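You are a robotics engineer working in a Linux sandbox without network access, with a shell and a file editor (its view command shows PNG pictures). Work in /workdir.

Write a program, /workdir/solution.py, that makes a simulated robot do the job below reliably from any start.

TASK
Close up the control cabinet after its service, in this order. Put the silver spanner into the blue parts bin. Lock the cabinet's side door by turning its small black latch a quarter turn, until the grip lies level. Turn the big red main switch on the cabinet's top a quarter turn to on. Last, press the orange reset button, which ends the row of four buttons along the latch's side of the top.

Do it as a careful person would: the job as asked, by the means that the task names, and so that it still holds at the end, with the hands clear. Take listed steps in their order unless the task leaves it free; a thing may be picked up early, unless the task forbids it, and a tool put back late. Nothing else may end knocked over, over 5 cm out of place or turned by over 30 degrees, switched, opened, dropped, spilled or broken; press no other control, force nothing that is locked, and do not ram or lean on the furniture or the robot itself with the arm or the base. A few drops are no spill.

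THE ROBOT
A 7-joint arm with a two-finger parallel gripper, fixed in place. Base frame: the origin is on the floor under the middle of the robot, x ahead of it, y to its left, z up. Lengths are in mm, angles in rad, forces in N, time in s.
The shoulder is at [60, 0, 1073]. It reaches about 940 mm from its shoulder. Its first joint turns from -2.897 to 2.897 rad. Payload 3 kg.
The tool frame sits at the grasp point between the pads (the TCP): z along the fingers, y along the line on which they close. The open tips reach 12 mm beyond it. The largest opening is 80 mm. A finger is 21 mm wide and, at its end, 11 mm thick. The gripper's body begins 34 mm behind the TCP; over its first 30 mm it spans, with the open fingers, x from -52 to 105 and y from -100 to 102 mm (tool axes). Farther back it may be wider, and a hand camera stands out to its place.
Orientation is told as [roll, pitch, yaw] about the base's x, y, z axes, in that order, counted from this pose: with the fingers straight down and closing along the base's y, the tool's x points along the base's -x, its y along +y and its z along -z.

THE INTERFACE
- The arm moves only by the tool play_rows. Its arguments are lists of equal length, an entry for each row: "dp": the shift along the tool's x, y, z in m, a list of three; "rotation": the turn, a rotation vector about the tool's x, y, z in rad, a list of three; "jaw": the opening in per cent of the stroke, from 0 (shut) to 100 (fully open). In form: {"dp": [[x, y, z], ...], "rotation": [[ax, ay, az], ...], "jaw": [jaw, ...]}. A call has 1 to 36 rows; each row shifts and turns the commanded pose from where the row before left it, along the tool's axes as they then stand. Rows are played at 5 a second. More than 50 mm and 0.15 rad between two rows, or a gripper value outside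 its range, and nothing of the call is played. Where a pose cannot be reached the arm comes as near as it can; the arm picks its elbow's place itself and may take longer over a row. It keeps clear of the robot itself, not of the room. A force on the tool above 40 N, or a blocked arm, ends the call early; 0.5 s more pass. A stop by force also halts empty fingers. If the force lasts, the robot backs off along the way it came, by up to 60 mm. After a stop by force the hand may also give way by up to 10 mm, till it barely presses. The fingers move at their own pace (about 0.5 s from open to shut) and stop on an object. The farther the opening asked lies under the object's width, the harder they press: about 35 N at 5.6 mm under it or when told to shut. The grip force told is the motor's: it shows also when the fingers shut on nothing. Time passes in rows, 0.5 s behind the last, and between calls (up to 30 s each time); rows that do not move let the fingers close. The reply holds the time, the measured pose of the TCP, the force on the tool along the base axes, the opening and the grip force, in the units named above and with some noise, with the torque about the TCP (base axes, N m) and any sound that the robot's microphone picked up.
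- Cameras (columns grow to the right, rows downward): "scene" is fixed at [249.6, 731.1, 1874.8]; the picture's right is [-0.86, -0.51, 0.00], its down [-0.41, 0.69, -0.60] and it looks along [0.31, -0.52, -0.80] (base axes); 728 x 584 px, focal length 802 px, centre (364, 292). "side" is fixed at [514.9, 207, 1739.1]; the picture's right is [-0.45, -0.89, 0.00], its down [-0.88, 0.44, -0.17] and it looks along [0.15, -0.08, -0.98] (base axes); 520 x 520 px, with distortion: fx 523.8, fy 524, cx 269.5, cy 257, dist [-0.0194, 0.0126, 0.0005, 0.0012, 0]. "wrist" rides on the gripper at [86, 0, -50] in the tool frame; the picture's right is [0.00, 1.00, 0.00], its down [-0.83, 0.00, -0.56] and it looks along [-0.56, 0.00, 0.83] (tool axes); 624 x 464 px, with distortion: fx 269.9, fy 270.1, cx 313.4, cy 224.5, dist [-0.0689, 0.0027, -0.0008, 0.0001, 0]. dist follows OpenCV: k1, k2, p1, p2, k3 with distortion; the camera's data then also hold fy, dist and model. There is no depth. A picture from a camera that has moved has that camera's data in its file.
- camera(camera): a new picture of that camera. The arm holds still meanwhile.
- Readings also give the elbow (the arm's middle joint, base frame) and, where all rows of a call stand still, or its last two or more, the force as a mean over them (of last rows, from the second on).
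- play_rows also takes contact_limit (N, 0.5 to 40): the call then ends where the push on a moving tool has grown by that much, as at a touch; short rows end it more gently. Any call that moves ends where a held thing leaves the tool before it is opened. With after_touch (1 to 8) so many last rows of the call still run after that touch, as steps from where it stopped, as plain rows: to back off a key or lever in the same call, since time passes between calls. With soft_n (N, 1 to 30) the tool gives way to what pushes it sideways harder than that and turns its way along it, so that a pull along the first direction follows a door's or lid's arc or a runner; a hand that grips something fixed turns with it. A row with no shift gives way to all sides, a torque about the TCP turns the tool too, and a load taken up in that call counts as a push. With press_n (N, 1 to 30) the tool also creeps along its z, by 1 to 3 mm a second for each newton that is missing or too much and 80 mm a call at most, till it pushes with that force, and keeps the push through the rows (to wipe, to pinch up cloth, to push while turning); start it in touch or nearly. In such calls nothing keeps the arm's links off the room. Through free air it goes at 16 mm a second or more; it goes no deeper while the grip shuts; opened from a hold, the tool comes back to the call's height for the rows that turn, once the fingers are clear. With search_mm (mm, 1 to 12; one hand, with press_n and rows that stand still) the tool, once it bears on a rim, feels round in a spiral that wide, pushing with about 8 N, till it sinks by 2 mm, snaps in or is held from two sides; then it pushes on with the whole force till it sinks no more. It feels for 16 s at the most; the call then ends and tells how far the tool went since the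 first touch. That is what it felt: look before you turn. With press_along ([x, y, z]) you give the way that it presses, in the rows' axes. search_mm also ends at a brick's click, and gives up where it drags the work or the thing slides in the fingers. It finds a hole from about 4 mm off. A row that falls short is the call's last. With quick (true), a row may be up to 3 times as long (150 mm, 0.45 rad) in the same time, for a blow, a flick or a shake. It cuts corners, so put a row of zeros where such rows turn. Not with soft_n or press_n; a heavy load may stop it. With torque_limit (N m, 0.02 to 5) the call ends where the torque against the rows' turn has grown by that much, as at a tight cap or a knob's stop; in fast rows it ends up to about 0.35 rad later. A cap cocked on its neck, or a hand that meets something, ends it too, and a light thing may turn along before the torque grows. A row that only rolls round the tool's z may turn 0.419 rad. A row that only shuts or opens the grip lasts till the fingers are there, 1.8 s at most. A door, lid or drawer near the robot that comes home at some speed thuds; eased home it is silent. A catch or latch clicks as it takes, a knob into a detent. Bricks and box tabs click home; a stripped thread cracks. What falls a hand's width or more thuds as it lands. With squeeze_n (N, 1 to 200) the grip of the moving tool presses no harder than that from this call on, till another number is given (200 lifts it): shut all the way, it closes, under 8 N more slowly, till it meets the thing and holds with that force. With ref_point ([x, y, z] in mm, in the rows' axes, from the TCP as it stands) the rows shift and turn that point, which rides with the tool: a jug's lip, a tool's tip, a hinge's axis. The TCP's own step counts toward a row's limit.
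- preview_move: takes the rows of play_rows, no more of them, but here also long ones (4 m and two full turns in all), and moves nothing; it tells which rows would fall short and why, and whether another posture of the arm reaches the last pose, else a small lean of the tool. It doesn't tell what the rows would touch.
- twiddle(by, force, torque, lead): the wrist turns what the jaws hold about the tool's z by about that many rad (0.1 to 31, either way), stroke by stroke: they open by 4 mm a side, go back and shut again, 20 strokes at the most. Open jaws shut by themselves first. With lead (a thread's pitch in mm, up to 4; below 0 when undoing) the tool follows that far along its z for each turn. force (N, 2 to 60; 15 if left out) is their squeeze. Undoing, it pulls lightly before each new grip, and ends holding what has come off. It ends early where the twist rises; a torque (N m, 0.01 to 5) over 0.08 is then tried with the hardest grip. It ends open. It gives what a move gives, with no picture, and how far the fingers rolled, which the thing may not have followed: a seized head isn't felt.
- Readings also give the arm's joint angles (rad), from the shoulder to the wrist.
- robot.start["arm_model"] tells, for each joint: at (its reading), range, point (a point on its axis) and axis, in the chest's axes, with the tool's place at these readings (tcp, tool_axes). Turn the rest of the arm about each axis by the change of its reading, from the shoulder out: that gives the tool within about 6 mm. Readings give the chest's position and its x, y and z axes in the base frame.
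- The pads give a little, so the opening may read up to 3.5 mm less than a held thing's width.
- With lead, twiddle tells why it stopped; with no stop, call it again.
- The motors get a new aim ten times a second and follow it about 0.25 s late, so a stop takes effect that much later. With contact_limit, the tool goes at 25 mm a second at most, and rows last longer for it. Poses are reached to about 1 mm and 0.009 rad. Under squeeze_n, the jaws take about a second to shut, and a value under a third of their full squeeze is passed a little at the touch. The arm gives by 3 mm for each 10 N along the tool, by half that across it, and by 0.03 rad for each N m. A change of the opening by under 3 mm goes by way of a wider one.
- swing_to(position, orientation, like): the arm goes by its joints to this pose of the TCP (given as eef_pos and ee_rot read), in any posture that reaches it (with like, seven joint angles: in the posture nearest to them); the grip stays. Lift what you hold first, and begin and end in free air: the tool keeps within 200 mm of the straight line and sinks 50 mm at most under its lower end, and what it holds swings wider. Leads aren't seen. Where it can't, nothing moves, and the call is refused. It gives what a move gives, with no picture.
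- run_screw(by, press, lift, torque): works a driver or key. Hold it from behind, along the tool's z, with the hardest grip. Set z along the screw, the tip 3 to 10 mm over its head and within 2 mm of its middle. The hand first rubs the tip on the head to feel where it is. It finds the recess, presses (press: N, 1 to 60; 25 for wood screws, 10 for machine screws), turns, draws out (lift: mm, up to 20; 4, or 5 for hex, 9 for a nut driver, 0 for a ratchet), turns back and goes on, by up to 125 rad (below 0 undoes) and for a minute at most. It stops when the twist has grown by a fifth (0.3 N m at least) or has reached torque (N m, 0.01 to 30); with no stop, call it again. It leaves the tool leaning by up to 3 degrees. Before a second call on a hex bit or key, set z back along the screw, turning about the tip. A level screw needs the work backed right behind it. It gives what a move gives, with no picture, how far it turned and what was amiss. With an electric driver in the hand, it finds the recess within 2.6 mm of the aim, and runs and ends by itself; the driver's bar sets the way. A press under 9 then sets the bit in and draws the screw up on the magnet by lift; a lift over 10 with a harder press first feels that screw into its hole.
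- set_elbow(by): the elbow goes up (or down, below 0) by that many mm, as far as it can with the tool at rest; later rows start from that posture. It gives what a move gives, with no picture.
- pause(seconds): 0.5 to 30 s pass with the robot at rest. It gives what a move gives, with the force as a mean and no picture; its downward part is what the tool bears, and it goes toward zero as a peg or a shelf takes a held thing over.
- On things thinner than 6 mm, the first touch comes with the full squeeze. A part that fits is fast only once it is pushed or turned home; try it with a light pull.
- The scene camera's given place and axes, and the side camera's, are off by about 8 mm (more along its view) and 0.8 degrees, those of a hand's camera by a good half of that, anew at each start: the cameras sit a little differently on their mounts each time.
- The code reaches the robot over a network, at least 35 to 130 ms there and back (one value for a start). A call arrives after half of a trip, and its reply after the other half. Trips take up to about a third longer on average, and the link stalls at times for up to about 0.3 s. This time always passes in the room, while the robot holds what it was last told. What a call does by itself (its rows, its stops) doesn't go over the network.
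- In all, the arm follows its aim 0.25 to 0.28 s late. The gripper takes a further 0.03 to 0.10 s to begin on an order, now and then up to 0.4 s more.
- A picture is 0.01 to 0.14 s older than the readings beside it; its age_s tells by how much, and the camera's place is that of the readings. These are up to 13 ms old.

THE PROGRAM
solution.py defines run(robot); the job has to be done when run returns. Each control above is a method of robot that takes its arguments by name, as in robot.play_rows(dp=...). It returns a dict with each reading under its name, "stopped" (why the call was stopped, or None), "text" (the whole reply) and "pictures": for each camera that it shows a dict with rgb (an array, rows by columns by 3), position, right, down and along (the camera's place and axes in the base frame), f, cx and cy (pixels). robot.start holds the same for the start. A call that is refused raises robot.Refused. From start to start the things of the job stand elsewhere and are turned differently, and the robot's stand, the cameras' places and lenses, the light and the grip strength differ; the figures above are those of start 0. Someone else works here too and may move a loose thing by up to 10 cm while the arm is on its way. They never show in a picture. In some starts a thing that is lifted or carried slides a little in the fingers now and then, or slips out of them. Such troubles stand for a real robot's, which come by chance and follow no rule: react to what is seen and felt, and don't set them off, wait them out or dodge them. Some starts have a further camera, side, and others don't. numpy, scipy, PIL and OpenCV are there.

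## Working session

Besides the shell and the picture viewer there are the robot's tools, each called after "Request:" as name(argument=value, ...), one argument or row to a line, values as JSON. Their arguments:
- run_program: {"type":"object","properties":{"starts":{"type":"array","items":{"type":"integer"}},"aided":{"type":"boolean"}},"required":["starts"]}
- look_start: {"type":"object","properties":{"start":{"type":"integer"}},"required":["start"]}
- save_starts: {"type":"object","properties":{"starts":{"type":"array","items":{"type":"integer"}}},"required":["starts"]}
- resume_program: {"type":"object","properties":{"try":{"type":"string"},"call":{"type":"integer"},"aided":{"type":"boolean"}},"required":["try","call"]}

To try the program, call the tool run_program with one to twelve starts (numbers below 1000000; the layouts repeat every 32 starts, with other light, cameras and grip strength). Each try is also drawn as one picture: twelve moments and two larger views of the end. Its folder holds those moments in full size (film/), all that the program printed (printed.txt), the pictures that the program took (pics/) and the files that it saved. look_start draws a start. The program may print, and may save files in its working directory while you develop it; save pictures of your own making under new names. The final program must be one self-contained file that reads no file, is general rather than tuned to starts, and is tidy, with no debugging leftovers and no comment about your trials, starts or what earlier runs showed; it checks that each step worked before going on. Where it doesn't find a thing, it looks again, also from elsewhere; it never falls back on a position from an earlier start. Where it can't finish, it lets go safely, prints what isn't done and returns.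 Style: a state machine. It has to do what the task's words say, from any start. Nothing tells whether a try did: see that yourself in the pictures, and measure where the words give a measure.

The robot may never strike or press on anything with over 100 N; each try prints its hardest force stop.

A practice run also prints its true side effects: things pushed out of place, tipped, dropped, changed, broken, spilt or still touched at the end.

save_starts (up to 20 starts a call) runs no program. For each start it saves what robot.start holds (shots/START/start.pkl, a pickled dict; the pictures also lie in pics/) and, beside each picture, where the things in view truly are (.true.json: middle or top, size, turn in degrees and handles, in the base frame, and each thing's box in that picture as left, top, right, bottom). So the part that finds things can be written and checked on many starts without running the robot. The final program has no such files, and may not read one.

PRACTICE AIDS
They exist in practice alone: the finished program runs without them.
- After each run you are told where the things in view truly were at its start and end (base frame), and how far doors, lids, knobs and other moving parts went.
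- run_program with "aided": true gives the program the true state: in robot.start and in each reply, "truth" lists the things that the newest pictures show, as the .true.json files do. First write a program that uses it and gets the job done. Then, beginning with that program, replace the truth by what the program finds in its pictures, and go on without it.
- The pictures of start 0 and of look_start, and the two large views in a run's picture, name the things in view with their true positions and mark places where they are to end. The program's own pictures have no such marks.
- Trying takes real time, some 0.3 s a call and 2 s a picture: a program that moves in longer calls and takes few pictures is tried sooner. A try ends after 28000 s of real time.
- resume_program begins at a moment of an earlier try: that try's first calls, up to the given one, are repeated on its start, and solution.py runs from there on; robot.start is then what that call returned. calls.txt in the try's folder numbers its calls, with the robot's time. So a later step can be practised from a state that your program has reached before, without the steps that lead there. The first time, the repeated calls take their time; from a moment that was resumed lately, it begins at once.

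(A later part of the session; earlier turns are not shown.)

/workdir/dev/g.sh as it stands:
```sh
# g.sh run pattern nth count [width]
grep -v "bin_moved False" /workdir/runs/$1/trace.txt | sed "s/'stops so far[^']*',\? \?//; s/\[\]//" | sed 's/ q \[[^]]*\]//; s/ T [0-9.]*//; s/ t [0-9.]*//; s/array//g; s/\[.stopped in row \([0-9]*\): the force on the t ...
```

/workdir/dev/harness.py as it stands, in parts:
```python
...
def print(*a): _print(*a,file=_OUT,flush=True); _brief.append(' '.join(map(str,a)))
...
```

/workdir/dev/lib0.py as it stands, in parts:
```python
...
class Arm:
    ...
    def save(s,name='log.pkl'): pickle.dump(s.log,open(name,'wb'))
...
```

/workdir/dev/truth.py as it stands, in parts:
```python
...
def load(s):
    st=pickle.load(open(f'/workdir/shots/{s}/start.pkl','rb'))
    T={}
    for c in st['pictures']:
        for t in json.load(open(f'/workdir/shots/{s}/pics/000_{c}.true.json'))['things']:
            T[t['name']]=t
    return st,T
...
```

```bash
cd /workdir && sed -n 19,72p runs/050_start263/calls.txt | tr '\n' ';'; echo; sh dev/g.sh 051_start263 ^DRAG 1 50; sh dev/g.sh 051_start258 ^PRESS 1 20 220
cat > solution.py <<'E'
import numpy as np
def run(robot):
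    print(robot.start['text'])
E
```

```text
19 39.9 s swing_to;20 41.3 s play_rows;21 41.3 s camera;22 47.7 s play_rows;23 47.7 s camera;24 50.9 s play_rows;25 54.2 s play_rows;26 57.2 s play_rows;27 59.5 s play_rows;28 60.5 s play_rows;29 62.4 s swing_to;30 63.3 s play_rows;31 63.4 s camera;32 67.2 s swing_to;33 68.2 s play_rows;34 68.3 s camera;35 71.3 s swing_to;36 72.3 s play_rows;37 72.3 s camera;38 74.8 s swing_to;39 75.8 s play_rows;40 75.8 s camera;41 78.6 s swing_to;42 79.6 s play_rows;43 79.6 s camera;44 95.9 s swing_to;45 97.0 s play_rows;46 97.1 s camera;47 103.9 s play_rows;48 103.9 s camera;49 107.1 s play_rows;50 109.3 s play_rows;51 109.3 s camera;52 110.7 s play_rows;53 112.2 s play_rows;54 113.2 s play_rows;55 119.9 s play_rows;56 119.9 s camera;57 124.5 s play_rows;58 125.7 s play_rows;59 127.3 s play_rows;60 129.0 s swing_to;61 130.0 s play_rows;62 130.1 s camera;63 135.5 s swing_to;64 136.7 s play_rows;65 139.1 s swing_to;66 140.0 s play_rows;67 143.0 s play_rows;68 143.0 s camera;69 144.1 s play_rows;70 146.0 s play_rows;71 150.5 s play_rows;72 151.9 s play_rows;
DRAG
 pic 6 ('spanner', ([ 30., 221., 5., -9., 1.])) ('parts bin', ([-20., 375., 63., 79., 0.]))
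 find_spanner (([ 29. , 221. , 349.5]), 4.0, 0.59, 1.0)
 play_ 5 {'cl': 5} [ 30.2 221.2 84.9] F [-0.3, 0.1, 0.0] open 0.3 G 18.4 
 find_spanner (([ 29., 221., 349.]), 4.0, 0.77, 1.0)
 play_ 3 {'cl': 5} [ 30.2 220.6 31.1] F [-0.3, 0.2, -0.8] open 0.3 G 18.1 
 play_ 16 {'cl': 3} [ 30.2 220.9 18.9] F [-0.6, 0.5, 0.2] open 0.3 G 18.6 TOUCH13 
 play_ 12 {'press_n': 6} [ 10.5 171.7 18.8] F [2.0, 0.5, 5.8] open 0.3 G 18.5 MOVED spanner [-45. -20. 0.]
 play_ 9 [ 9.5 172. 212.1] F [-0.5, -0.5, 0.2] open 0.3 G 18.6 
SURVEY
 pic 8 ('spanner', ([ 11., 175., 5., -10., 1.])) ('parts bin', ([-20., 375., 63., 79., 0.]))
 find_bin [-20.18 374.29 79.63]
 find_spanner (([ 12., 173., 349.]), 4.0, 0.63, 1.0)
CHOOSE
 plan_for ('GRASP', ([ 14.94, 172.43, 12. ]), ([ 0., 0., -1.]), None)
GRASP
 find_spanner (([ 9., 172., 348.]), 4.0, 0.55, 1.0)
 play_ 6 {'cl': 5} [ 13.3 172.1 71.9] F [0.1, -0.1, -0.4] open 30.2 
 find_spanner (([ 14., 174., 350.]), 4.0, 0.78, 0.58)
 play_ 3 {'cl': 5} [ 14.8 173.5 20. ] F [0.4, 0.1, -0.4] open 30.2 
 play_ 11 {'cl': 3} [ 14.9 172.5 13. ] F [-0.7, 0.5, 0.3] open 30.2 TOUCH8 
 find_spanner (([ 13. , 173. , 350.5]), 4.0, 0.67, 0.26)
 play_ 2 {'squeeze_n': 20} [ 15.7 173. 12.8] F [0.5, -0.1, 3.0] open 13.0 G 20.2 
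 play_ 2 {'squeeze_n': 20} [ 15.7 173.1 12.8] F [-0.3, -1.8, 2.7] open 13.0 G 20.2 
STOW
 play_ 21 [-22.3 373.5 196.8] F [-0.1, -0.3, -1.2] open 13.0 G 19.9 inhand [-4. -1. 8.] vs [-3. 0. 9.] tilt 20 vs 20
 pic 16 ('spanner', ([-23., 374., 188., 5., 20.])) ('parts bin', ([-20., 375., 63., 79., 0.]))
 play_ 4 {'cl': 4} [-20.4 374.4 111.3] F [-0.7, 0.4, -1.1] open 13.0 G 20.2 inhand [-4. -1. 9.] vs [-3. 0. 9.] tilt 19 vs 20
 play_ 2 [-20.4 374.5 111.3] F [-0.7, 0.0, -0.6] open 40.1 MOVED spanner [ 4. -4. -93.]
CHECK_BIN
 play_ 6 [-19.6 374.1 216. ] F [0.0, -0.9, 0.3] open 40.1 
 pic 17 ('spanner', ([-16., 375., 9., 4., 1.])) ('parts bin', ([-20., 375., 63., 79., 0.]))
 spanner_in_bin True
RETURN_BIN
REACH_LATCH
 play_ 12 [-203.6 9.6 -141. ] F [0.3, 0.5, 0.2] open 48.1 
TURN_LATCH
 read_grip 0.0
 play_ 2 {'cl': 6} [-174.9 0.3 -140.8] F [0.4, -0.9, 0.9] open 48.1 
 play_ 20 {'cl': 10} [-175.1 -23.3 -143.4] F [0.8, 3.3, 2.8] open 48.9 
 play_ 2 {'cl': 6} [-178.6 -27.2 -130.7] F [0.7, 0.1, -0.2] open 48.0 
 play_ 2 {'squeeze_n': 15} [-178.4 -28.1 -129. ] F [-2.0, -1.1, 4.2] open 9.8 G 13.9 
 play_ 2 {'squeeze_n': 15} [-178.4 -28.1 -129. ] F [-3.4, -1.2, 3.9] open 9.8 G 14.2 
 play_ 3 [-203.4 12.7 -142.4] F [-1.0, -0.3, 0.1] open 48.0 
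TURN_LATCH
 pic 19 ('spanner', ([-16., 375., 9., 4., 1.])) ('parts bin', ([-20., 375., 64., 79., 0.]))
 read_grip 90.0
 play_ 12 [-202.6 9.3 238.4] F [-0.4, -0.8, 0.9] open 48.0 
REACH_SWITCH
 play_ 7 [ 0.2 -0.3 97.9] F [-0.1, -0.4, -0.7] open 48.0 
PRESS_RESET
 play_ 6 [ -3.2 -2. 215.8] F [-0.1, 0.3, 0.0] open 0.1 G 5.3 
 play_ 6 [-95.9 -37.7 60.5] F [0.0, 0.0, 0.4] open 0.1 G 5.2 
 play_ 2 {'cl': 4} [-96.3 -34.5 36.7] F [-0.3, 1.3, -0.1] open 0.1 G 5.4 
 play_ 2 {'cl': 4} [-94.7 -36.5 32. ] F [0.0, 0.6, 0.4] open 0.1 G 5.6 
 play_ 16 [-93. -35. 24.4] F [-1.9, 3.7, 9.7] open 0.1 G 5.1 ['heard: click'] 
 play_ 9 [-91.8 -33.8 213. ] F [-0.5, -0.7, -0.8] open 0.1 G 6.0 
The cabinet is closed up.
```

Request:
resume_program(
  try="050_start258",
  call=167,
  aided=true,
)

```text
start 258: the program ran to its end; ended at 341 s after 0 calls; force stops 0; side effects: reset key is still touched; picture: runs/052_start258/film.png
truly, at the start (base frame, mm): spanner middle [743.0, 59.0, 734.0], turned 165.0 degrees; parts bin middle [899.0, 169.0, 792.0], turned 32.0 degrees; cabinet latch middle [498.0, -19.0, 602.0], turned to 0.0 degrees (shut 0.0, open 90.0); main switch middle [623.0, -107.0, 753.0], turned to 0.0 degrees (shut 0.0, open 90.0); reset button middle [530.0, -66.0, 743.0], slid to -0.0 (shut 0.0, open 4.0)
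truly, at the end (base frame, mm): spanner middle [775.0, 34.0, 734.0], turned 174.0 degrees; parts bin middle [899.0, 169.0, 792.0], turned 32.0 degrees; cabinet latch middle [496.0, -21.0, 600.0], turned to 89.8 degrees (shut 0.0, open 90.0); main switch middle [624.0, -108.0, 753.0], turned to 90.0 degrees (shut 0.0, open 90.0); reset button middle [530.0, -66.0, 740.0], slid to 3.5 (shut 0.0, open 4.0); belt stop button middle [561.0, -35.0, 738.0], slid to -0.0 (shut 0.0, open 4.0); belt back button middle [597.0, 0.0, 738.0], slid to -0.0 (shut 0.0, open 4.0); belt start button middle [632.0, 36.0, 738.0], slid to -0.0 (shut 0.0, open 4.0); vacuum on button middle [665.0, -201.0, 743.0], slid to -0.0 (shut 0.0, open 4.0); vacuum off button middle [696.0, -169.0, 738.0], slid to -0.0 (shut 0.0, open 4.0); control pendant middle [529.0, -193.0, 602.0], turned -45.0 degrees; lift down button middle [731.0, -134.0, 738.0], slid to -0.0 (shut 0.0, open 4.0); lift up button middle [767.0, -99.0, 738.0], slid to -0.0 (shut 0.0, open 4.0); emergency stop middle [585.0, -310.0, 613.0], slid to 0.0 (shut 0.0, open 7.0)
truly, parts that move: cabinet latch turns from 0 (shut) to 90 (open) degrees: 0 at the start, 0 to 89.8 on the way, 89.8 at the end; main switch turns from 0 (shut) to 90 (open) degrees: 0 at the start, 0 to 90 on the way, 90 at the end; reset button slides from 0 (shut) to 4 (open) mm: -0 at the start, -0 to 3.5 on the way, 3.5 at the end; vacuum off button slides from 0 (shut) to 4 (open) mm: -0 at the start, -0 to -0 on the way, -0 at the end; vacuum on button slides from 0 (shut) to 4 (open) mm: -0 at the start, -0 to -0 on the way, -0 at the end; belt stop button slides from 0 (shut) to 4 (open) mm: -0 at the start, -0 to -0 on the way, -0 at the end;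 lift down button slides from 0 (shut) to 4 (open) mm: -0 at the start, -0 to -0 on the way, -0 at the end; belt back button slides from 0 (shut) to 4 (open) mm: -0 at the start, -0 to -0 on the way, -0 at the end
time_s: 341.4
eef_pos: [532.4, -65.7, 755.5]
ee_rot: [0.001, 0.0, -0.435]
ft_force: [1.7, 2.1, 3.9]
ft_torque: [0.03, 0.01, -0.03]
opening: 0.0
grip_force: 3.7
joint angles: [-0.003, 0.48, -0.101, 2.424, 0.201, 0.243, 0.148]
elbow: [277.0, -7.1, 1315.3]
joints allow a turn about the tool's z of: [2.618, -4.712]
chest position: [-0.1, -0.0, 1073.1]
chest axes: [[1.0, 0.0, 0.0], [0.0, 1.0, 0.0], [0.0, 0.0, 1.0]]
heard: click
```

Request:
resume_program(
  try="050_start263",
  call=54,
  aided=true,
)

```text
start 263: the program ran to its end; ended at 113 s after 0 calls; force stops 0; side effects: spanner is still touched; picture: runs/053_start263/film.png
truly, at the start (base frame, mm): spanner middle [800.0, 27.0, 734.0], turned -54.0 degrees; parts bin middle [873.0, 171.0, 792.0], turned 34.0 degrees; cabinet latch middle [498.0, -20.0, 602.0], turned to -0.0 degrees (shut 0.0, open 90.0); main switch middle [623.0, -107.0, 753.0], turned to 0.0 degrees (shut 0.0, open 90.0); reset button middle [530.0, -66.0, 743.0], slid to -0.0 (shut 0.0, open 4.0); belt stop button middle [561.0, -35.0, 738.0], slid to -0.0 (shut 0.0, open 4.0); vacuum on button middle [665.0, -201.0, 743.0], slid to -0.0 (shut 0.0, open 4.0); belt back button middle [597.0, 0.0, 738.0], slid to -0.0 (shut 0.0, open 4.0)
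truly, at the end (base frame, mm): spanner middle [752.0, 8.0, 734.0], turned -72.0 degrees; parts bin middle [875.0, 173.0, 793.0], turned 35.0 degrees; cabinet latch middle [498.0, -20.0, 602.0], turned to 0.0 degrees (shut 0.0, open 90.0); main switch middle [623.0, -107.0, 753.0], turned to 0.0 degrees (shut 0.0, open 90.0); reset button middle [530.0, -66.0, 743.0], slid to -0.0 (shut 0.0, open 4.0); lift up button middle [767.0, -99.0, 738.0], slid to -0.0 (shut 0.0, open 4.0); belt start button middle [632.0, 35.0, 738.0], slid to -0.0 (shut 0.0, open 4.0); lift down button middle [731.0, -134.0, 738.0], slid to -0.0 (shut 0.0, open 4.0); belt back button middle [597.0, 0.0, 738.0], slid to -0.0 (shut 0.0, open 4.0); vacuum off button middle [696.0, -170.0, 738.0], slid to -0.0 (shut 0.0, open 4.0); belt stop button middle [561.0, -35.0, 738.0], slid to -0.0 (shut 0.0, open 4.0); vacuum on button middle [665.0, -201.0, 743.0], slid to -0.0 (shut 0.0, open 4.0); control pendant middle [529.0, -193.0, 602.0], turned -45.0 degrees; pendant power button middle [600.0, -295.0, 667.0], slid to -0.0 (shut 0.0, open 3.0); emergency stop middle [585.0, -310.0, 613.0], slid to 0.0 (shut 0.0, open 7.0); control cabinet door middle [692.0, 163.0, 397.0], turned to -0.0 degrees (shut 0.0, open 110.0)
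truly, parts that move: cabinet latch turns from 0 (shut) to 90 (open) degrees: -0 at the start, -0 to -0 on the way, 0 at the end; main switch turns from 0 (shut) to 90 (open) degrees: 0 at the start, 0 to 0 on the way, 0 at the end; reset button slides from 0 (shut) to 4 (open) mm: -0 at the start, -0 to -0 on the way, -0 at the end; belt stop button slides from 0 (shut) to 4 (open) mm: -0 at the start, -0 to -0 on the way, -0 at the end; vacuum on button slides from 0 (shut) to 4 (open) mm: -0 at the start, -0 to -0 on the way, -0 at the end; belt back button slides from 0 (shut) to 4 (open) mm: -0 at the start, -0 to -0 on the way, -0 at the end; vacuum off button slides from 0 (shut) to 4 (open) mm: -0 at the start, -0 to -0 on the way, -0 at the end; lift down button slides from 0 (shut) to 4 (open) mm: -0 at the start, -0 to -0 on the way, -0 at the end
time_s: 113.2
eef_pos: [753.3, 2.2, 742.1]
ee_rot: [-0.002, 0.0, 1.876]
ft_force: [0.6, -0.7, 3.3]
mean force: [1.7, -0.88, 2.53]
ft_torque: [-0.02, -0.02, 0.06]
opening: 13.3
grip_force: 19.9
joint angles: [-0.012, 0.922, 0.017, 1.55, -0.019, 0.668, -1.862]
elbow: [361.7, 1.0, 1198.0]
joints allow a turn about the tool's z of: [4.363, -2.094]
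chest position: [-0.1, -0.1, 1073.1]
chest axes: [[1.0, 0.0, 0.0], [0.0, 1.0, 0.0], [0.0, 0.0, 1.0]]
```

```bash
cd /workdir && ls runs/050_start263/pics | head -50 | tr '\n' ' '; ls runs/050_start263/film; cat src/e_plan.py
```

```text
000_scene.json 000_scene.png 000_side.json 000_side.png 000_wrist.json 000_wrist.png 003_wrist.json 003_wrist.png 007_wrist.json 007_wrist.png 010_wrist.json 010_wrist.png 014_wrist.json 014_wrist.png 017_wrist.json 017_wrist.png 021_wrist.json 021_wrist.png 025_wrist.json 025_wrist.png 028_wrist.json 028_wrist.png 038_wrist.json 038_wrist.png 042_wrist.json 042_wrist.png 045_wrist.json 045_wrist.png 049_wrist.json 049_wrist.png 053_wrist.json 053_wrist.png 057_wrist.json 057_wrist.png 060_wrist.json 060_wrist.png 063_wrist.json 063_wrist.png 070_wrist.json 070_wrist.png 077_wrist.json 077_wrist.png 085_wrist.json 085_wrist.png 098_wrist.json 098_wrist.png 105_wrist.json 105_wrist.png 115_wrist.json 115_wrist.png 00_0s.png
01_13s.png
02_40s.png
03_60s.png
04_72s.png
05_96s.png
06_111s.png
07_127s.png
08_143s.png
09_169s.png
10_188s.png
11_203s.png
# ---------------------------------------------------------------- planning the moves on the top

SAFE_HEIGHT = 215
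GRASP_OPENING, WIDE_OPENING = 30, 40


def box_points(xs, ys, zs, spacing=11):
    """Points on the surface of a box, given its range along each axis."""
    axes = [np.linspace(a, b, int(np.ceil(abs(b - a) / spacing)) + 1) for a, b in (xs, ys, zs)]
    points = grid(*axes).reshape(-1, 3)
    return points[((points == points.min(0)) | (points == points.max(0))).any(1)]


def finger_points(opening):
    inner = opening / 2
    finger = np.concatenate([box_points((-10.5, 10.5), (inner, inner + 11), (-8, 12), 7),
                             box_points((-10.5, 10.5), (inner + 8, inner + 26), (-34, -20))])
    return np.concatenate([finger, finger * [1, -1, 1]])


HAND_POINTS = np.concatenate([
    box_points((-22, 22), (-102, 102), (-70, -34)), box_points((-32, 32), (-102, 102), (-105, -70), 14),
    box_points((-52, -30), (-18, 18), (-80, -42)), box_points((70, 112), (-17, 17), (-80, -42)),
    box_points((30, 70), (-10, 10), (-100, -62)), box_points((-45, 45), (-45, 45), (-160, -100), 15),
    box_points((-32, 32), (-90, 90), (-150, -105), 16)])
SPANNER_POINTS = np.concatenate([box_points((-87, 60), (-10, 10), (0, 7)), box_points((60, 87), (-15, 15), (0, 7))])
FIXTURES = [  # centre x, y, half sizes and height
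    (0, 0, 33, 33, 12), (0, 0, 25, 25, 52), (-95, 36, 15, 87, 13), (95, 36, 15, 87, 13),
    (-95, -36, 16, 16, 18), (95, -36, 16, 16, 18), (118, 514, 48, 51, 95), (0, 680, 200, 100, 900)]


class Relief:
    """Heights of everything on the top, grown by a margin. Straight above it the way is free."""

    CELL, ORIGIN, SHAPE = 2, np.array([-500, -350]), (500, 600)

    def __init__(self, bin_place, margin, peaks=()):
        self.heights = np.zeros(self.SHAPE, np.float32)
        blocks = [(shift(x, y), *sizes) for x, y, *sizes in FIXTURES] + [(shift(x, y), 0, 0, z) for x, y, z in peaks]
        for side in (-1, 1) if bin_place is not None else ():
            blocks += [(flat(*bin_place) @ shift(x=side * (BIN_RIM[0] - 4)), 4, BIN_RIM[1], BIN_HEIGHT),
                       (flat(*bin_place) @ shift(y=side * (BIN_RIM[1] - 5)), BIN_RIM[0], 5, BIN_HEIGHT)]
        for pose, half_x, half_y, height in sorted(blocks, key=lambda block: block[3]):
            cells = (apply(pose, corners(half_x + margin, half_y + margin))[:, :2] - self.ORIGIN) / self.CELL
            cv2.fillConvexPoly(self.heights, np.round(cells[:, ::-1] * 16).astype(np.int32), height + margin, shift=4)

    def under(self, points):
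        cells = np.clip(np.round((points[..., :2] - self.ORIGIN) / self.CELL).astype(int), 0, np.array(self.SHAPE) - 1)
        return self.heights[cells[..., 0], cells[..., 1]]

    def room(self, poses, points):
        """For each pose, how far the points could sink before they meet something."""
        poses, result = np.reshape(poses, (-1, 4, 4)), []
        for i in range(0, len(poses), 500):
            placed = points @ poses[i:i + 500, :3, :3].transpose(0, 2, 1) + poses[i:i + 500, None, :3, 3]
            result.append((placed[..., 2] - self.under(placed)).min(1))
        return np.concatenate(result or [[]])


def tip_height(lean):
    """The TCP's height over a surface that the leaning finger tips just touch."""
    return 12 * np.cos(np.radians(lean)) + 10.5 * abs(np.sin(np.radians(lean)))


def raised(poses, height=SAFE_HEIGHT):
    poses = np.array(poses)
    poses[..., 2, 3] = height
    return poses


def grasp_table(places, most_lean):
    """Grasps across the shank in the spanner's frame, those nearest to upright at its balance point first."""
    choices = itertools.product(places, (0, 180), range(-most_lean, most_lean + 1, 10))
    return np.array([hand_pose(along, 0, tip_height(lean), yaw, lean) for along, yaw, lean
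                     in sorted(choices, key=lambda choice: abs(choice[0] - SPANNER_BALANCE) + abs(choice[2]))])


# Which grasps will do, and how far inside the top's borders the spanner has to lie for them.
Standard = namedtuple("Standard", "grasps inset")
STEADY = Standard(grasp_table((-3, 3, 9), 20), 70)
MAKESHIFT = Standard(grasp_table(range(-45, 28, 12), 40), -20)


# Deep grasps from all round, for a spanner with air under it.
PLUCKS = np.array([shift(along, 0, SPANNER_THICKNESS / 2) @ turn("x", roll) @ hand_pose(0, 0, -1, yaw, lean)
                   for along, roll, yaw, lean in sorted(
                       itertools.product(range(-78, 79, 13), range(0, 360, 15), (0, 180), range(-75, 76, 15)),
                       key=lambda choice: abs(choice[0]) + abs(choice[3]) / 2 + abs((choice[1] + 45) % 90 - 45))])

# Finger tips on the spanner, in its frame, and grips on a long wall of the bin, in its frame; the best first.
PRESSES = np.array([
    shift(along, 0, SPANNER_THICKNESS) @ hand_pose(0, 0, 0, yaw, lean) @ shift(-10.5 * np.sign(lean), 0, -12)
    for along, yaw, lean in sorted(itertools.product(range(-70, 57, 14), range(0, 360, 15), range(-60, 41, 10)),
                                   key=lambda choice: abs(choice[0]) + 2 * abs(choice[2]))])
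RIM_GRIPS = np.array([hand_pose(side * (BIN_RIM[0] - 3), along, BIN_HEIGHT - depth, yaw, lean)
                      for lean in sorted(range(-50, 51, 10), key=abs) for depth in (12, 4)
                      for along in (0, 30, -30, 60, -60, 85, -85) for side in (-1, 1) for yaw in (90, 270)])


def mouth_table():
    """Poses in the bin's frame with the hand across its mouth, those nearest to upright first."""
    angles = sorted(itertools.product(range(-54, 55, 18), (-14, 0, 14), range(-60, 61, 10), (90, 270)),
                    key=lambda choice: np.hypot(choice[0], choice[2]))
    turns = [turn("y", roll) @ hand_pose(0, 0, 0, yaw + skew, lean) for roll, skew, lean, yaw in angles]
    places = [shift(x, y, BIN_HEIGHT) for x in (-40, -30, -16, 0, 16, 30, 40) for y in range(-80, 81, 20)]
    return (np.array(places) @ np.array(turns)[:, None]).reshape(-1, 4, 4)


BIN_MOUTH = mouth_table()
BALL_UNDERSIDE = np.array([(r * np.cos(a), r * np.sin(a), -np.sqrt(1 - r * r))
                           for r in (0.3, 0.7, 1) for a in np.radians(range(0, 360, 24))])

# The state that acts next, the hand's pose for it, and how far it is to slide the thing.
Plan = namedtuple("Plan", "action pose shift", defaults=[None])


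class Planner:
    """Chooses how to get the spanner into the bin. The hand comes and goes straight from above."""

    def __init__(self, arm, bin_place, margin, failed=(), peaks=()):
        self.arm, self.bin_place, self.margin, self.failed = arm, bin_place, margin, failed
        self.relief = Relief(bin_place, margin, peaks)
        self.spare_grasps = 4 if margin > 5 else 1

    def reachable(self, poses):
        """Which poses the arm can take, and come down to, with its wrist clear of the things."""
        model, frame = self.arm.model, self.arm.frame
        good = model.within_reach(frame @ poses)
        for pose in self.failed:
            good &= (distance(poses, pose) > 20) | (abs(poses - pose)[:, :3, :3].max((1, 2)) > 0.3)
        if good.any():
            joints, reached = model.overhand(frame @ poses[good])
            reached &= model.inverse(frame @ raised(poses[good]), joints, 12)[1]
            reached &= (joints[:, 6] > model.limits[6, 0] + 0.45) & (joints[:, 6] < model.limits[6, 1] - 0.45)
            centres, radii = model.balls(joints)
            points = apply(np.linalg.inv(frame), centres)[:, :, None] + radii[:, None, None] * BALL_UNDERSIDE
            good[good] = reached & (points[..., 2] > self.relief.under(points)).all((1, 2))
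        return good

    def free(self, poses, opening):
        """Which poses keep the hand off everything but the top under the finger tips."""
        free = self.relief.room(poses, finger_points(opening)) > -1
        free[free] = self.relief.room(poses[free], HAND_POINTS) > 5
        return free

    def over_bin(self):
        """Poses within reach with the fingers in the bin's mouth, each as low as the hand allows."""
        poses = flat(*self.bin_place) @ BIN_MOUTH
        poses = poses[self.arm.model.within_reach(self.arm.frame @ poses)][:8000]
        poses[:, 2, 3] -= self.relief.room(poses, np.concatenate([HAND_POINTS, finger_points(WIDE_OPENING)]))
        return poses[poses[:, 2, 3] < SAFE_HEIGHT]

    def bin_in_reach(self):
        return self.reachable(self.over_bin[::5]).any()

    def release(self, held, start):
        """The pose that brings the spanner, held so in the tool's frame, gently into the bin, and its cost."""
        poses = self.over_bin.copy()
        local = np.linalg.inv(flat(*self.bin_place)) @ poses @ held
        body = corners(87, 15, 3) @ local[:, :3, :3].transpose(0, 2, 1) + local[:, None, :3, 3]
        lift = np.maximum(18 - body[..., 2].min(1), 0)
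        poses[:, 2, 3] += lift
        slack = (BIN_FOOT - abs(body[..., :2])).min((1, 2))
        # Let go aslant, the spanner tips over its lower end, and needs room to come to lie flat.
        upward = local[:, :2, 0] * np.copysign(SPANNER_LENGTH, local[:, 2, :1])
        landing = local[:, :2, 3] + upward / (np.linalg.norm(local[:, :2, 0], axis=1)[:, None] + 1e-6) - upward / 2
        overshoot = np.maximum((abs(landing) - BIN_FOOT).max(1) + 8, 0)
        twist = abs(self.arm.model.roll(self.arm.frame @ poses) - self.arm.model.roll(self.arm.frame @ start[None]))
        cost = (local[:, 2, 3] + 0.5 * body[..., 2].min(1) + 1.5 * lift + 2 * np.maximum(30 - slack, 0)
                + 3 * overshoot + 8 * twist + 110 * (1 + poses[:, 2, 2]) ** 2)
        order = [i for i in cost.argsort() if slack[i] > 12]
        for i in range(0, len(order), 60):
            reached = self.reachable(poses[order[i:i + 60]])
            if reached.any():
                best = order[i + reached.argmax()]
                return poses[best], cost[best]
        return None, np.inf

    def suits(self, spanner, standard):
        """Whether the spanner would lie well there, with room for several grasps."""
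        return (on_top(spanner, max(standard.inset + 20, 40))
                and self.free(flat(*spanner) @ standard.grasps, GRASP_OPENING).sum() >= self.spare_grasps)

    def best_grasp(self, action, spanner, grasps, opening, choice=1):
        """The best grasp from which the spanner can be put into the bin, if there are that many to choose from."""
        poses = spanner @ grasps
        poses = poses[(poses[:, 2, 2] < -0.4) & self.free(poses, opening)]
        poses = poses[self.reachable(poses)][:16]
        if len(poses) < choice or not self.bin_in_reach:
            return None
        balance = apply(spanner, (SPANNER_BALANCE, 0, 0))
        costs = [self.release(np.linalg.inv(pose) @ spanner, pose)[1]
                 + 2 * np.hypot(*(pose[:3, 3] - balance)[:2]) + 100 * np.hypot(*pose[:2, 2]) for pose in poses]
        return Plan(action, poses[np.argmin(costs)]) if min(costs) < np.inf else None

    def grasp(self, spanner, standard, choice=1):
        if not on_top(spanner, standard.inset):
            return None
        return self.best_grasp(State.GRASP, flat(*spanner), standard.grasps, GRASP_OPENING, choice)

    def drag(self, spanner, standard):
        """The shortest slide of the spanner, under the shut finger tips, to where it can be grasped."""
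        if not self.bin_in_reach:
            return None
        presses = flat(*spanner) @ PRESSES
        presses = presses[self.free(presses, 0)]
        presses = presses[self.reachable(presses)][:80]
        tight, body = Relief(self.bin_place, 3), apply(flat(*spanner), SPANNER_POINTS)
        touching, roomy = tight.under(body) > 0, Planner(self.arm, self.bin_place, 2 * self.margin - 5)
        for way in offsets(10, 150)[1:] if len(presses) else []:
            path, goal = np.linspace(way / 8, way, 8), spanner + way
            if tight.under(body[~touching] + path[:, None]).any() or not roomy.suits(goal, standard):
                continue
            poses = presses[on_top(presses[:, :3, 3] + way, 10)]
            for part in path:
                poses = poses[self.free(shift(*part) @ poses, 0)]
            poses = poses[self.reachable(shift(*way) @ poses)]
            if len(poses) and roomy.grasp(goal, standard, roomy.spare_grasps):
                return Plan(State.DRAG, poses[0], way)
        return None

    def rim_grips(self):
        poses = flat(*self.bin_place) @ RIM_GRIPS
        poses = poses[self.relief.room(poses, HAND_POINTS) > 0]
        return poses[self.reachable(poses)]

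    def rim_grip(self, way):
        """A grip on a long wall of the bin by which it can be slid that way."""
        after = Planner(self.arm, self.bin_place + way, self.margin)
        poses = self.rim_grips[after.reachable(shift(*way) @ self.rim_grips)]
        return Plan(State.SLIDE_BIN, poses[0], way) if len(poses) else None

    def bin_slides(self, spanner, step):
        """Shifts of the bin that run it into nothing, the shortest first, each with a planner for what follows.

        The spanner is given by its pose; what counts is the part of it that is near the top."""
        fixed = Relief(None, 3)
        foot = apply(flat(*self.bin_place), box_points(*[(-half, half) for half in BIN_RIM], (0, 0)))
        body = apply(np.linalg.inv(flat(*self.bin_place)) @ spanner, SPANNER_POINTS)
        foot, body = foot[fixed.under(foot) == 0], body[body[:, 2] < 30]
        for way in offsets(step, 165)[1:] if len(self.rim_grips) else []:
            path = np.linspace(way / 8, way, 8)[:, None]
            inside = (abs(body - apply(turn("z", -self.bin_place[2]), path))[..., :2] < BIN_FOOT).all(-1)
            if on_top(self.bin_place + way, 55) and not inside.any() and not fixed.under(foot + path).any():
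                yield way, Planner(self.arm, self.bin_place + way, 2 * self.margin - 5)

    def make_room(self, spanner, standard):
        """The shortest slide of the bin that lets the spanner be stowed, from the nearest good place for it."""
        alone = Planner(self.arm, None, 2 * self.margin - 5)
        goal = next((spanner + way for way in offsets(10, 150) if alone.suits(spanner + way, standard)), None)
        for way, after in self.bin_slides(flat(*spanner), 15) if goal is not None else []:
            if after.grasp(goal, standard, after.spare_grasps) and (plan := self.rim_grip(way)):
                return plan
        return None

    def make_room_to_drag(self, spanner, standard):
        """The shortest slide of the bin after which the spanner can be dragged out."""
        for way, after in self.bin_slides(flat(*spanner), 20):
            if after.drag(spanner, standard) and (plan := self.rim_grip(way)):
                return plan
        return None

    def pluck(self, spanner):
        return self.best_grasp(State.PLUCK, spanner, PLUCKS, WIDE_OPENING)

    def let_down(self, spanner):
        """A slide of the bin away from the spanner that leans on it."""
        away = (self.bin_place - spanner[:3, 3]) * [1, 1, 0]
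        for way, _ in self.bin_slides(spanner, 15):
            if way @ away > 55 * np.linalg.norm(away) and (plan := self.rim_grip(way)):
                return plan
        return None


def planners(arm, bin_place, failed, peaks=()):
    """Planners in order of preference: away from poses that have failed, and with a wide margin."""
    for avoid in [failed, []] if failed else [[]]:
        for margin in (10, 5):
            yield Planner(arm, bin_place, margin, avoid, peaks)


def plan_for(arm, bin_place, spanner, failed, standards):
    """The least intrusive next step toward grasping the spanner, by the first standard that can be met."""
    for planner in planners(arm, bin_place, failed):
        steps = itertools.product(standards, (planner.grasp, planner.drag, planner.make_room))
        for standard, step in (*steps, (MAKESHIFT, planner.make_room_to_drag)):
            if plan := step(spanner, standard):
                return plan
    return None


def plan_for_propped(arm, bin_place, spanner, failed):
    """The next step for a spanner that rests on the bin's wall in that pose."""
    for step in (Planner.pluck, Planner.let_down):
        for planner in planners(arm, bin_place, failed, apply(spanner, SPANNER_POINTS)):
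            if plan := step(planner, spanner):
                return plan
    return None
```

Request:
resume_program(
  try="050_start263",
  call=26,
  aided=true,
)

```text
start 263: the program ran to its end; ended at 57 s after 0 calls; force stops 0; side effects: spanner is still touched; picture: runs/054_start263/film.png
truly, at the start (base frame, mm): spanner middle [800.0, 27.0, 734.0], turned -54.0 degrees; parts bin middle [873.0, 171.0, 792.0], turned 34.0 degrees; cabinet latch middle [498.0, -20.0, 602.0], turned to -0.0 degrees (shut 0.0, open 90.0); main switch middle [623.0, -107.0, 753.0], turned to 0.0 degrees (shut 0.0, open 90.0); reset button middle [530.0, -66.0, 743.0], slid to -0.0 (shut 0.0, open 4.0); belt stop button middle [561.0, -35.0, 738.0], slid to -0.0 (shut 0.0, open 4.0); vacuum on button middle [665.0, -201.0, 743.0], slid to -0.0 (shut 0.0, open 4.0); belt back button middle [597.0, 0.0, 738.0], slid to -0.0 (shut 0.0, open 4.0)
truly, at the end (base frame, mm): spanner middle [754.0, 7.0, 734.0], turned -52.0 degrees; parts bin middle [875.0, 173.0, 793.0], turned 35.0 degrees; cabinet latch middle [498.0, -20.0, 602.0], turned to 0.0 degrees (shut 0.0, open 90.0); main switch middle [623.0, -107.0, 753.0], turned to 0.0 degrees (shut 0.0, open 90.0); reset button middle [530.0, -66.0, 743.0], slid to -0.0 (shut 0.0, open 4.0); lift up button middle [767.0, -99.0, 738.0], slid to -0.0 (shut 0.0, open 4.0); belt start button middle [632.0, 35.0, 738.0], slid to -0.0 (shut 0.0, open 4.0); lift down button middle [731.0, -134.0, 738.0], slid to -0.0 (shut 0.0, open 4.0); belt back button middle [597.0, 0.0, 738.0], slid to -0.0 (shut 0.0, open 4.0); vacuum off button middle [696.0, -170.0, 738.0], slid to -0.0 (shut 0.0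, open 4.0); belt stop button middle [561.0, -35.0, 738.0], slid to -0.0 (shut 0.0, open 4.0); vacuum on button middle [665.0, -201.0, 743.0], slid to -0.0 (shut 0.0, open 4.0); control pendant middle [529.0, -193.0, 602.0], turned -45.0 degrees; pendant power button middle [600.0, -295.0, 667.0], slid to -0.0 (shut 0.0, open 3.0); emergency stop middle [585.0, -310.0, 613.0], slid to 0.0 (shut 0.0, open 7.0); control cabinet door middle [692.0, 163.0, 397.0], turned to -0.0 degrees (shut 0.0, open 110.0)
truly, parts that move: cabinet latch turns from 0 (shut) to 90 (open) degrees: -0 at the start, -0 to -0 on the way, 0 at the end; main switch turns from 0 (shut) to 90 (open) degrees: 0 at the start, 0 to 0 on the way, 0 at the end; reset button slides from 0 (shut) to 4 (open) mm: -0 at the start, -0 to -0 on the way, -0 at the end; belt stop button slides from 0 (shut) to 4 (open) mm: -0 at the start, -0 to -0 on the way, -0 at the end; vacuum on button slides from 0 (shut) to 4 (open) mm: -0 at the start, -0 to -0 on the way, -0 at the end; belt back button slides from 0 (shut) to 4 (open) mm: -0 at the start, -0 to -0 on the way, -0 at the end; vacuum off button slides from 0 (shut) to 4 (open) mm: -0 at the start, -0 to -0 on the way, -0 at the end; lift down button slides from 0 (shut) to 4 (open) mm: -0 at the start, -0 to -0 on the way, -0 at the end
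time_s: 57.1
eef_pos: [750.1, 5.9, 748.1]
ee_rot: [0.002, -0.002, 0.337]
ft_force: [-0.4, 1.0, 6.4]
ft_torque: [0.09, 0.02, -0.04]
opening: 0.2
grip_force: 18.5
joint angles: [0.005, 0.901, 0.003, 1.571, -0.002, 0.668, -0.328]
elbow: [361.2, 1.7, 1205.6]
joints allow a turn about the tool's z of: [2.793, -3.84]
chest position: [-0.2, -0.1, 1073.1]
chest axes: [[1.0, 0.0, 0.0001], [0.0, 1.0, 0.0], [-0.0001, 0.0, 1.0]]
```

```bash
cd /workdir && python - <<'E'
from PIL import Image
r='runs/050_start263/'
ims=[Image.open(r+f).convert('RGB').resize((624,464)) for f in ('pics/025_wrist.png','pics/028_wrist.png','pics/057_wrist.png','pics/060_wrist.png')]
m=Image.new('RGB',(1248,928))
for i,im in enumerate(ims): m.paste(im,(i%2*624,i//2*464))
m.save('dev/v.jpg',quality=88)
E
```

```text
(no output)
```

View /workdir/dev/v.jpg

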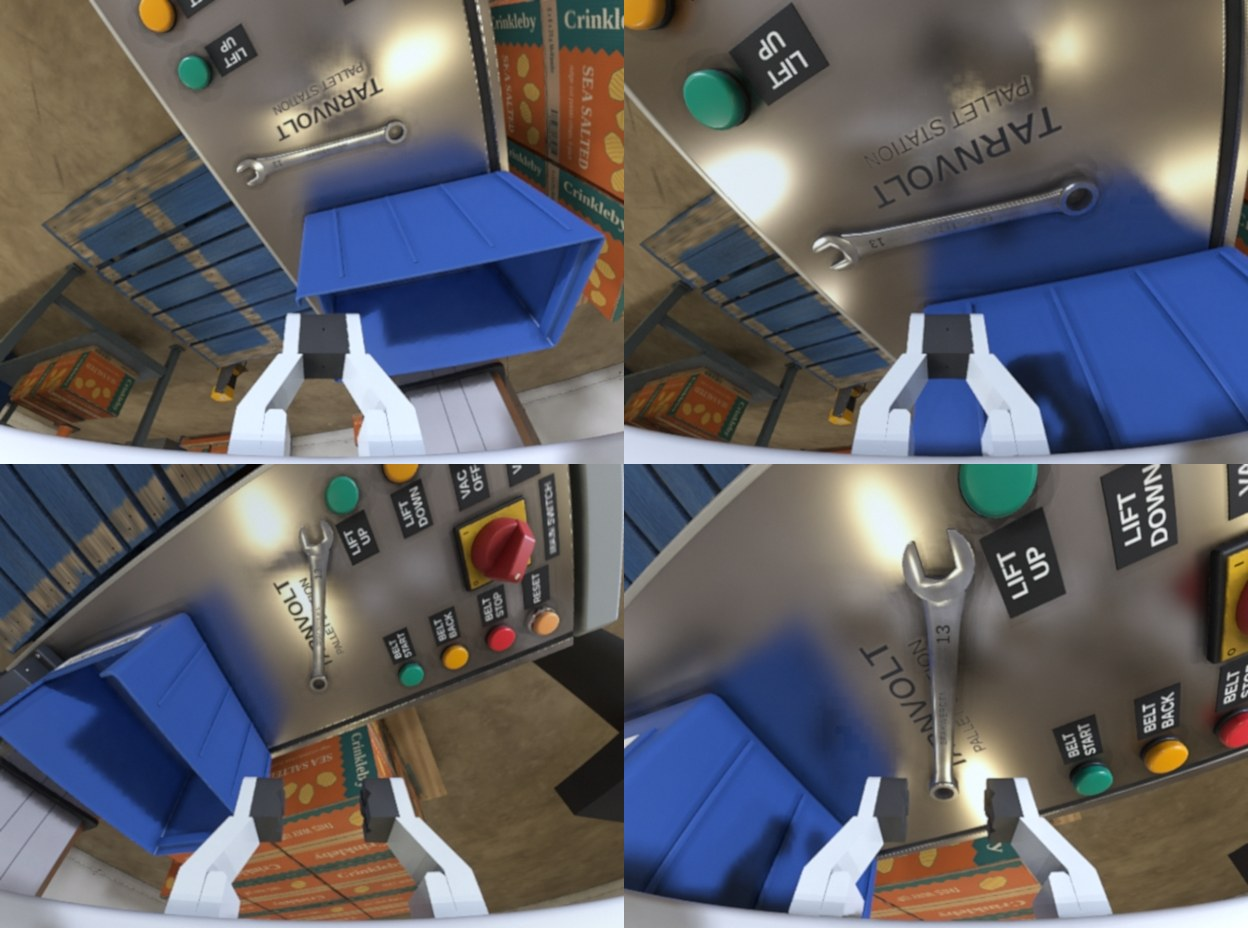

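```bash
cd /workdir && sed -n 59,104p runs/050_start263/calls.txt | awk '{printf "%s %.1f %s; ", $1, $2-p, substr($4,1,4); p=$2}'; echo; echo; awk '{printf "%s %.1f %s; ", $1, $2-p, substr($4,1,4); p=$2}' runs/051_start263/calls.txt | cut -d';' -f19-; echo;  awk '{printf "%s %.1f %s; ", $1, $2-p, substr($4,1,4); p=$2}' runs/050_start263/calls.txt | cut -d';' -f19-60; grep -h -B1 "stops so far" runs/0[34]*/trace.txt | grep -v "^--" | grep "stopped" | cut -c1-330 | head -8
```

```text
59 127.3 play; 60 1.7 swin; 61 1.0 play; 62 0.1 came; 63 5.4 swin; 64 1.2 play; 65 2.4 swin; 66 0.9 play; 67 3.0 play; 68 0.0 came; 69 1.1 play; 70 1.9 play; 71 4.5 play; 72 1.4 play; 73 2.3 play; 74 1.0 play; 75 1.5 play; 76 1.0 play; 77 1.1 play; 78 1.0 play; 79 0.0 came; 80 3.1 play; 81 1.0 play; 82 4.7 swin; 83 0.9 play; 84 2.0 play; 85 0.0 came; 86 1.1 play; 87 2.8 play; 88 0.9 play; 89 1.2 play; 90 0.9 play; 91 5.4 play; 92 1.1 play; 93 1.2 play; 94 0.0 came; 95 1.9 play; 96 1.0 play; 97 1.5 swin; 98 1.0 play; 99 1.7 play; 100 2.0 play; 101 0.9 play; 102 3.8 play; 103 2.3 play; 104 1.0 play; 

 19 16.7 swin; 20 1.4 play; 21 0.0 came; 22 6.3 play; 23 0.1 came; 24 3.1 play; 25 3.2 play; 26 2.9 play; 27 2.4 play; 28 1.0 play; 29 1.5 swin; 30 0.9 play; 31 0.1 came; 32 3.9 swin; 33 0.9 play; 34 0.1 came; 35 2.9 swin; 36 0.9 play; 37 0.1 came; 38 2.4 swin; 39 1.0 play; 40 0.0 came; 41 2.8 swin; 42 0.9 play; 43 0.1 came; 44 15.5 swin; 45 1.2 play; 46 0.0 came; 47 6.8 play; 48 0.0 came; 49 3.3 play; 50 2.1 play; 51 0.0 came; 52 1.3 play; 53 1.6 play; 54 0.9 play; 55 6.2 play; 56 0.0 came; 57 4.3 play; 58 1.1 play; 59 1.9 play; 60 2.0 swin; 61 0.9 play; 62 0.1 came; 63 5.6 swin; 64 1.1 play; 65 2.4 swin; 66 1.0 play; 67 2.9 play; 68 0.1 came; 69 1.1 play; 70 1.9 play; 71 4.5 play; 72 1.3 play;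 73 2.6 play; 74 1.0 play; 75 1.5 play; 76 1.0 play; 77 0.9 play; 78 1.2 play; 79 0.9 play; 80 0.1 came; 81 3.1 play; 82 1.0 play; 83 4.6 swin; 84 1.0 play; 85 1.9 play; 86 0.1 came; 87 1.1 play; 88 2.9 play; 89 1.3 play; 90 1.0 play; 91 5.4 play; 92 1.1 play; 93 1.2 play; 94 0.0 came; 95 2.0 play; 96 0.9 play; 97 1.5 swin; 98 1.0 play; 99 1.8 play; 100 1.9 play; 101 1.0 play; 102 3.7 play; 103 2.4 play; 104 0.9 play; 

 19 18.4 swin; 20 1.4 play; 21 0.0 came; 22 6.4 play; 23 0.0 came; 24 3.2 play; 25 3.3 play; 26 3.0 play; 27 2.3 play; 28 1.0 play; 29 1.9 swin; 30 0.9 play; 31 0.1 came; 32 3.8 swin; 33 1.0 play; 34 0.1 came; 35 3.0 swin; 36 1.0 play; 37 0.0 came; 38 2.5 swin; 39 1.0 play; 40 0.0 came; 41 2.8 swin; 42 1.0 play; 43 0.0 came; 44 16.3 swin; 45 1.1 play; 46 0.1 came; 47 6.8 play; 48 0.0 came; 49 3.2 play; 50 2.2 play; 51 0.0 came; 52 1.4 play; 53 1.5 play; 54 1.0 play; 55 6.7 play; 56 0.0 came; 57 4.6 play; 58 1.2 play; 59 1.6 play; 60 1.7 swin
      play_ 2 {'squeeze_n': 20} [ 19.5 171.7  11.8] F [-0.6, 1.0, 1.0] T 0.03 open 13.9 q [-0.   0.9  0.   1.5 -0.   0.7 -2. ] t 121.3 ['stops so far: 1, the hardest at 40 N', 'stopped in row 1: the force on the tool passed its limit at 40 N (the readings are from after the stop); the commanded pose is now'] 
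      play_ 22  [ 20.9 171.3 145.4] F [0.6, 0.3, 2.2] T 0.05 open 0.1 G 4.3 q [-0.   0.7  0.1  1.6 -0.   0.9 -2. ] t 127.1 ['stops so far: 1, the hardest at 40 N', 'stopped in row 8: the held thing left the tool; the commanded pose is now the measured one'] inhand [ -2.  -0. 142.] vs [-1. -0.  8.] tilt 1 vs 0
      play_ 11 {'contact_limit': 3} [ 22.7 168.3  12. ] F [-0.9, 0.4, 0.6] T 0.04 open 30.0 q [-0.   0.9  0.   1.5 -0.   0.7 -2. ] t 188.5 ['stops so far: 1, the hardest at 40 N', "stopped in row 11: the force on the tool changed by as much as was asked; the commanded pose now lies on the row's line, as far al"] 
      play_ 16 {'contact_limit': 3} [-89.  223.4  17.2] F [0.0, 0.4, 0.8] T 0.03 open 0.1 G 20.0 q [ 1.2  1.1  0.   1.3 -0.   0.8  1.2] t 627.0 ["stopped in row 15: the force on the tool changed by as much as was asked; the commanded pose now lies on the row's line, as far al"] 
      play_ 18 {'press_n': 6} [-33.1 167.1  12.6] F [0.4, -0.2, 2.1] T 0.16 open 6.5 q [ 1.1  1.   0.   1.5 -0.   0.7  1.1] t 631.1 ['stops so far: 1, the hardest at 40 N', 'stopped in row 18: the force on the tool passed its limit at 40 N (the readings are from after the stop); the commanded pose is no'] 
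      play_ 16 {'contact_limit': 3} [-89.  221.1  17.1] F [-0.2, 0.5, 0.8] T 0.01 open 0.0 q [ 1.2  1.   0.   1.3 -0.   0.8  0.7] t 686.5 ['stops so far: 1, the hardest at 40 N', "stopped in row 15: the force on the tool changed by as much as was asked; the commanded pose now lies on the row's line, as far al"] 
      play_ 18 {'press_n': 6} [-39.5 170.   12.5] F [0.2, -1.1, 1.2] T 0.04 open 0.0 q [ 1.1  1.   0.   1.5 -0.   0.7  0.6] t 690.2 ['stops so far: 2, the hardest at 40 N', 'stopped in row 16: the force on the tool passed its limit at 40 N (the readings are from after the stop); the commanded pose is no'] 
      play_ 11 {'contact_limit': 3} [-85.8 219.7  14.1] F [0.7, -0.7, 0.3] T 0.01 open 30.0 q [ 1.3  1.  -0.   1.3 -0.2  0.8 -1.5] t 743.5 ['stops so far: 2, the hardest at 40 N', "stopped in row 9: the force on the tool changed by as much as was asked; the commanded pose now lies on the row's line, as far alo"] 
```

Request:
resume_program(
  try="050_start263",
  call=103,
  aided=true,
)

```text
start 263: the program ran to its end; ended at 202 s after 0 calls; force stops 0; side effects: none; picture: runs/055_start263/film.png
truly, at the start (base frame, mm): spanner middle [800.0, 27.0, 734.0], turned -54.0 degrees; parts bin middle [873.0, 171.0, 792.0], turned 34.0 degrees; cabinet latch middle [498.0, -20.0, 602.0], turned to -0.0 degrees (shut 0.0, open 90.0); main switch middle [623.0, -107.0, 753.0], turned to 0.0 degrees (shut 0.0, open 90.0); reset button middle [530.0, -66.0, 743.0], slid to -0.0 (shut 0.0, open 4.0); belt stop button middle [561.0, -35.0, 738.0], slid to -0.0 (shut 0.0, open 4.0); vacuum on button middle [665.0, -201.0, 743.0], slid to -0.0 (shut 0.0, open 4.0); belt back button middle [597.0, 0.0, 738.0], slid to -0.0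 (shut 0.0, open 4.0)
truly, at the end (base frame, mm): spanner middle [882.0, 168.0, 738.0], turned -37.0 degrees; parts bin middle [875.0, 173.0, 793.0], turned 35.0 degrees; cabinet latch middle [496.0, -21.0, 600.0], turned to 89.9 degrees (shut 0.0, open 90.0); main switch middle [624.0, -108.0, 753.0], turned to 90.0 degrees (shut 0.0, open 90.0); reset button middle [530.0, -66.0, 743.0], slid to -0.0 (shut 0.0, open 4.0); belt stop button middle [561.0, -35.0, 738.0], slid to -0.0 (shut 0.0, open 4.0); belt back button middle [597.0, 0.0, 738.0], slid to -0.0 (shut 0.0, open 4.0); belt start button middle [632.0, 35.0, 738.0], slid to -0.0 (shut 0.0, open 4.0); vacuum on button middle [665.0, -201.0, 743.0], slid to -0.0 (shut 0.0, open 4.0); vacuum off button middle [696.0, -170.0, 738.0], slid to -0.0 (shut 0.0, open 4.0); lift down button middle [731.0, -134.0, 738.0], slid to -0.0 (shut 0.0, open 4.0); lift up button middle [767.0, -99.0, 738.0], slid to -0.0 (shut 0.0, open 4.0); control pendant middle [529.0, -193.0, 602.0], turned -45.0 degrees; pendant power button middle [600.0, -295.0, 667.0], slid to -0.0 (shut 0.0, open 3.0); emergency stop middle [585.0, -310.0, 613.0], slid to 0.0 (shut 0.0, open 7.0)
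truly, parts that move: cabinet latch turns from 0 (shut) to 90 (open) degrees: -0 at the start, -0 to 89.9 on the way, 89.9 at the end; main switch turns from 0 (shut) to 90 (open) degrees: 0 at the start, 0 to 90 on the way, 90 at the end; reset button slides from 0 (shut) to 4 (open) mm: -0 at the start, -0 to 4 on the way, -0 at the end; belt stop button slides from 0 (shut) to 4 (open) mm: -0 at the start, -0 to -0 on the way, -0 at the end; vacuum on button slides from 0 (shut) to 4 (open) mm: -0 at the start, -0 to -0 on the way, -0 at the end; belt back button slides from 0 (shut) to 4 (open) mm: -0 at the start, -0 to -0 on the way, -0 at the end; lift up button slides from 0 (shut) to 4 (open) mm: -0 at the start, -0 to -0 on the way, -0 at the end; belt start button slides from 0 (shut) to 4 (open) mm: -0 at the start, -0 to -0 on the way, -0 at the end
time_s: 202.2
eef_pos: [529.1, -69.3, 945.3]
ee_rot: [0.0, 0.0, -0.44]
ft_force: [-0.8, 0.1, 0.6]
ft_torque: [0.02, 0.0, -0.01]
opening: 0.2
grip_force: 16.7
joint angles: [0.075, -0.026, -0.222, 2.463, -0.009, 0.705, 0.298]
elbow: [135.2, -13.3, 1391.6]
joints allow a turn about the tool's z of: [1.745, -3.84]
chest position: [-0.1, -0.1, 1073.1]
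chest axes: [[1.0, 0.0, 0.0], [0.0, 1.0, 0.0], [0.0, 0.0, 1.0]]
```

```bash
cd /workdir && grep -A14 "^DRAG" runs/051_start263/trace.txt | grep play_ | cut -c1-170; grep -B3 "^DRAG" runs/051_start263/trace.txt | cut -c1-200; python - <<'E'
import json
for k in ('025','028'):
    d=json.load(open(f'/workdir/runs/050_start263/pics/{k}_wrist.json')); print({a:d[a] for a in d if a in('position','right','along')})
    d=json.load(open(f'/workdir/runs/051_start263/pics/{k}_wrist.json')); print({a:d[a] for a in d if a in('position','right','along')})
E
cat > solution.py <<'E'
def run(robot):
    print([l for l in robot.start['text'].split('\n') if l.startswith(('eef','ee_','ft_f','stop','heard'))])
    r=robot.camera(camera='wrist'); print([(t['name'],t['centre'],t['yaw'],t['tilt']) for t in r['truth'] if t['name'] in('parts bin','spanner')])
E
```

```text
      play_ 2  [ 30.1 220.1 214.8] F [-0.8, 0.5, -0.4] T 0.05 open 0.3 G 18.0 q [ 0.   0.7  0.   1.3 -0.   1.1 -0.6] t 39.6  
      play_ 5 {'contact_limit': 5} [ 30.2 221.2  84.9] F [-0.3, 0.1, 0.0] T 0.02 open 0.3 G 18.4 q [ 0.   0.9  0.   1.3 -0.   0.9 -0.6] t 45.9  
      play_ 3 {'contact_limit': 5} [ 30.2 220.6  31.1] F [-0.3, 0.2, -0.8] T 0.01 open 0.3 G 18.1 q [ 0.   1.   0.   1.3 -0.   0.8 -0.6] t 49.1  
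      play_ 16 {'contact_limit': 3} [ 30.2 220.9  18.9] F [-0.6, 0.5, 0.2] T 0.03 open 0.3 G 18.6 q [ 0.   1.1  0.   1.3 -0.   0.8 -0.6] t 52.3 ["stopped in row 13: the f
      play_ 12 {'press_n': 6} [ 10.5 171.7  18.8] F [2.0, 0.5, 5.8] T 0.05 open 0.3 G 18.5 q [ 0.   0.9  0.   1.6 -0.   0.7 -0.6] t 55.2   MOVED spanner [-45. -20.   0.]
      play_ 9  [  9.5 172.  212.1] F [-0.5, -0.5, 0.2] T 0.02 open 0.3 G 18.6 q [-0.   0.6  0.   1.6 -0.   1.  -0.6] t 57.6  
      play_ 2  [ 10.9 170.8 214.9] F [-0.3, -0.8, -0.2] T 0.01 open 0.3 G 18.6 q [-0.   0.6  0.   1.6 -0.   1.  -0.6] t 58.6  
      find_spanner (array([ 30., 220., 349.]), 4.0, 0.66, 1.0)
CHOOSE
      plan_for ('DRAG', array([ 30., 220.,  18.]), array([ 0.,  0., -1.]), array([-20, -50,   0]))
DRAG
{'position': [718.1, -2.5, 993.9], 'right': [-0.3271, 0.945, 0.0007], 'along': [0.5284, 0.1836, -0.8289]}
{'position': [727.9, -22.3, 993.6], 'right': [-0.5587, 0.8293, -0.0025], 'along': [0.4659, 0.3115, -0.8282]}
{'position': [718.5, -2.3, 863.6], 'right': [-0.3269, 0.9451, 0.0006], 'along': [0.5285, 0.1834, -0.8289]}
{'position': [728.5, -21.7, 863.8], 'right': [-0.5585, 0.8295, -0.0025], 'along': [0.4659, 0.3113, -0.8283]}
```

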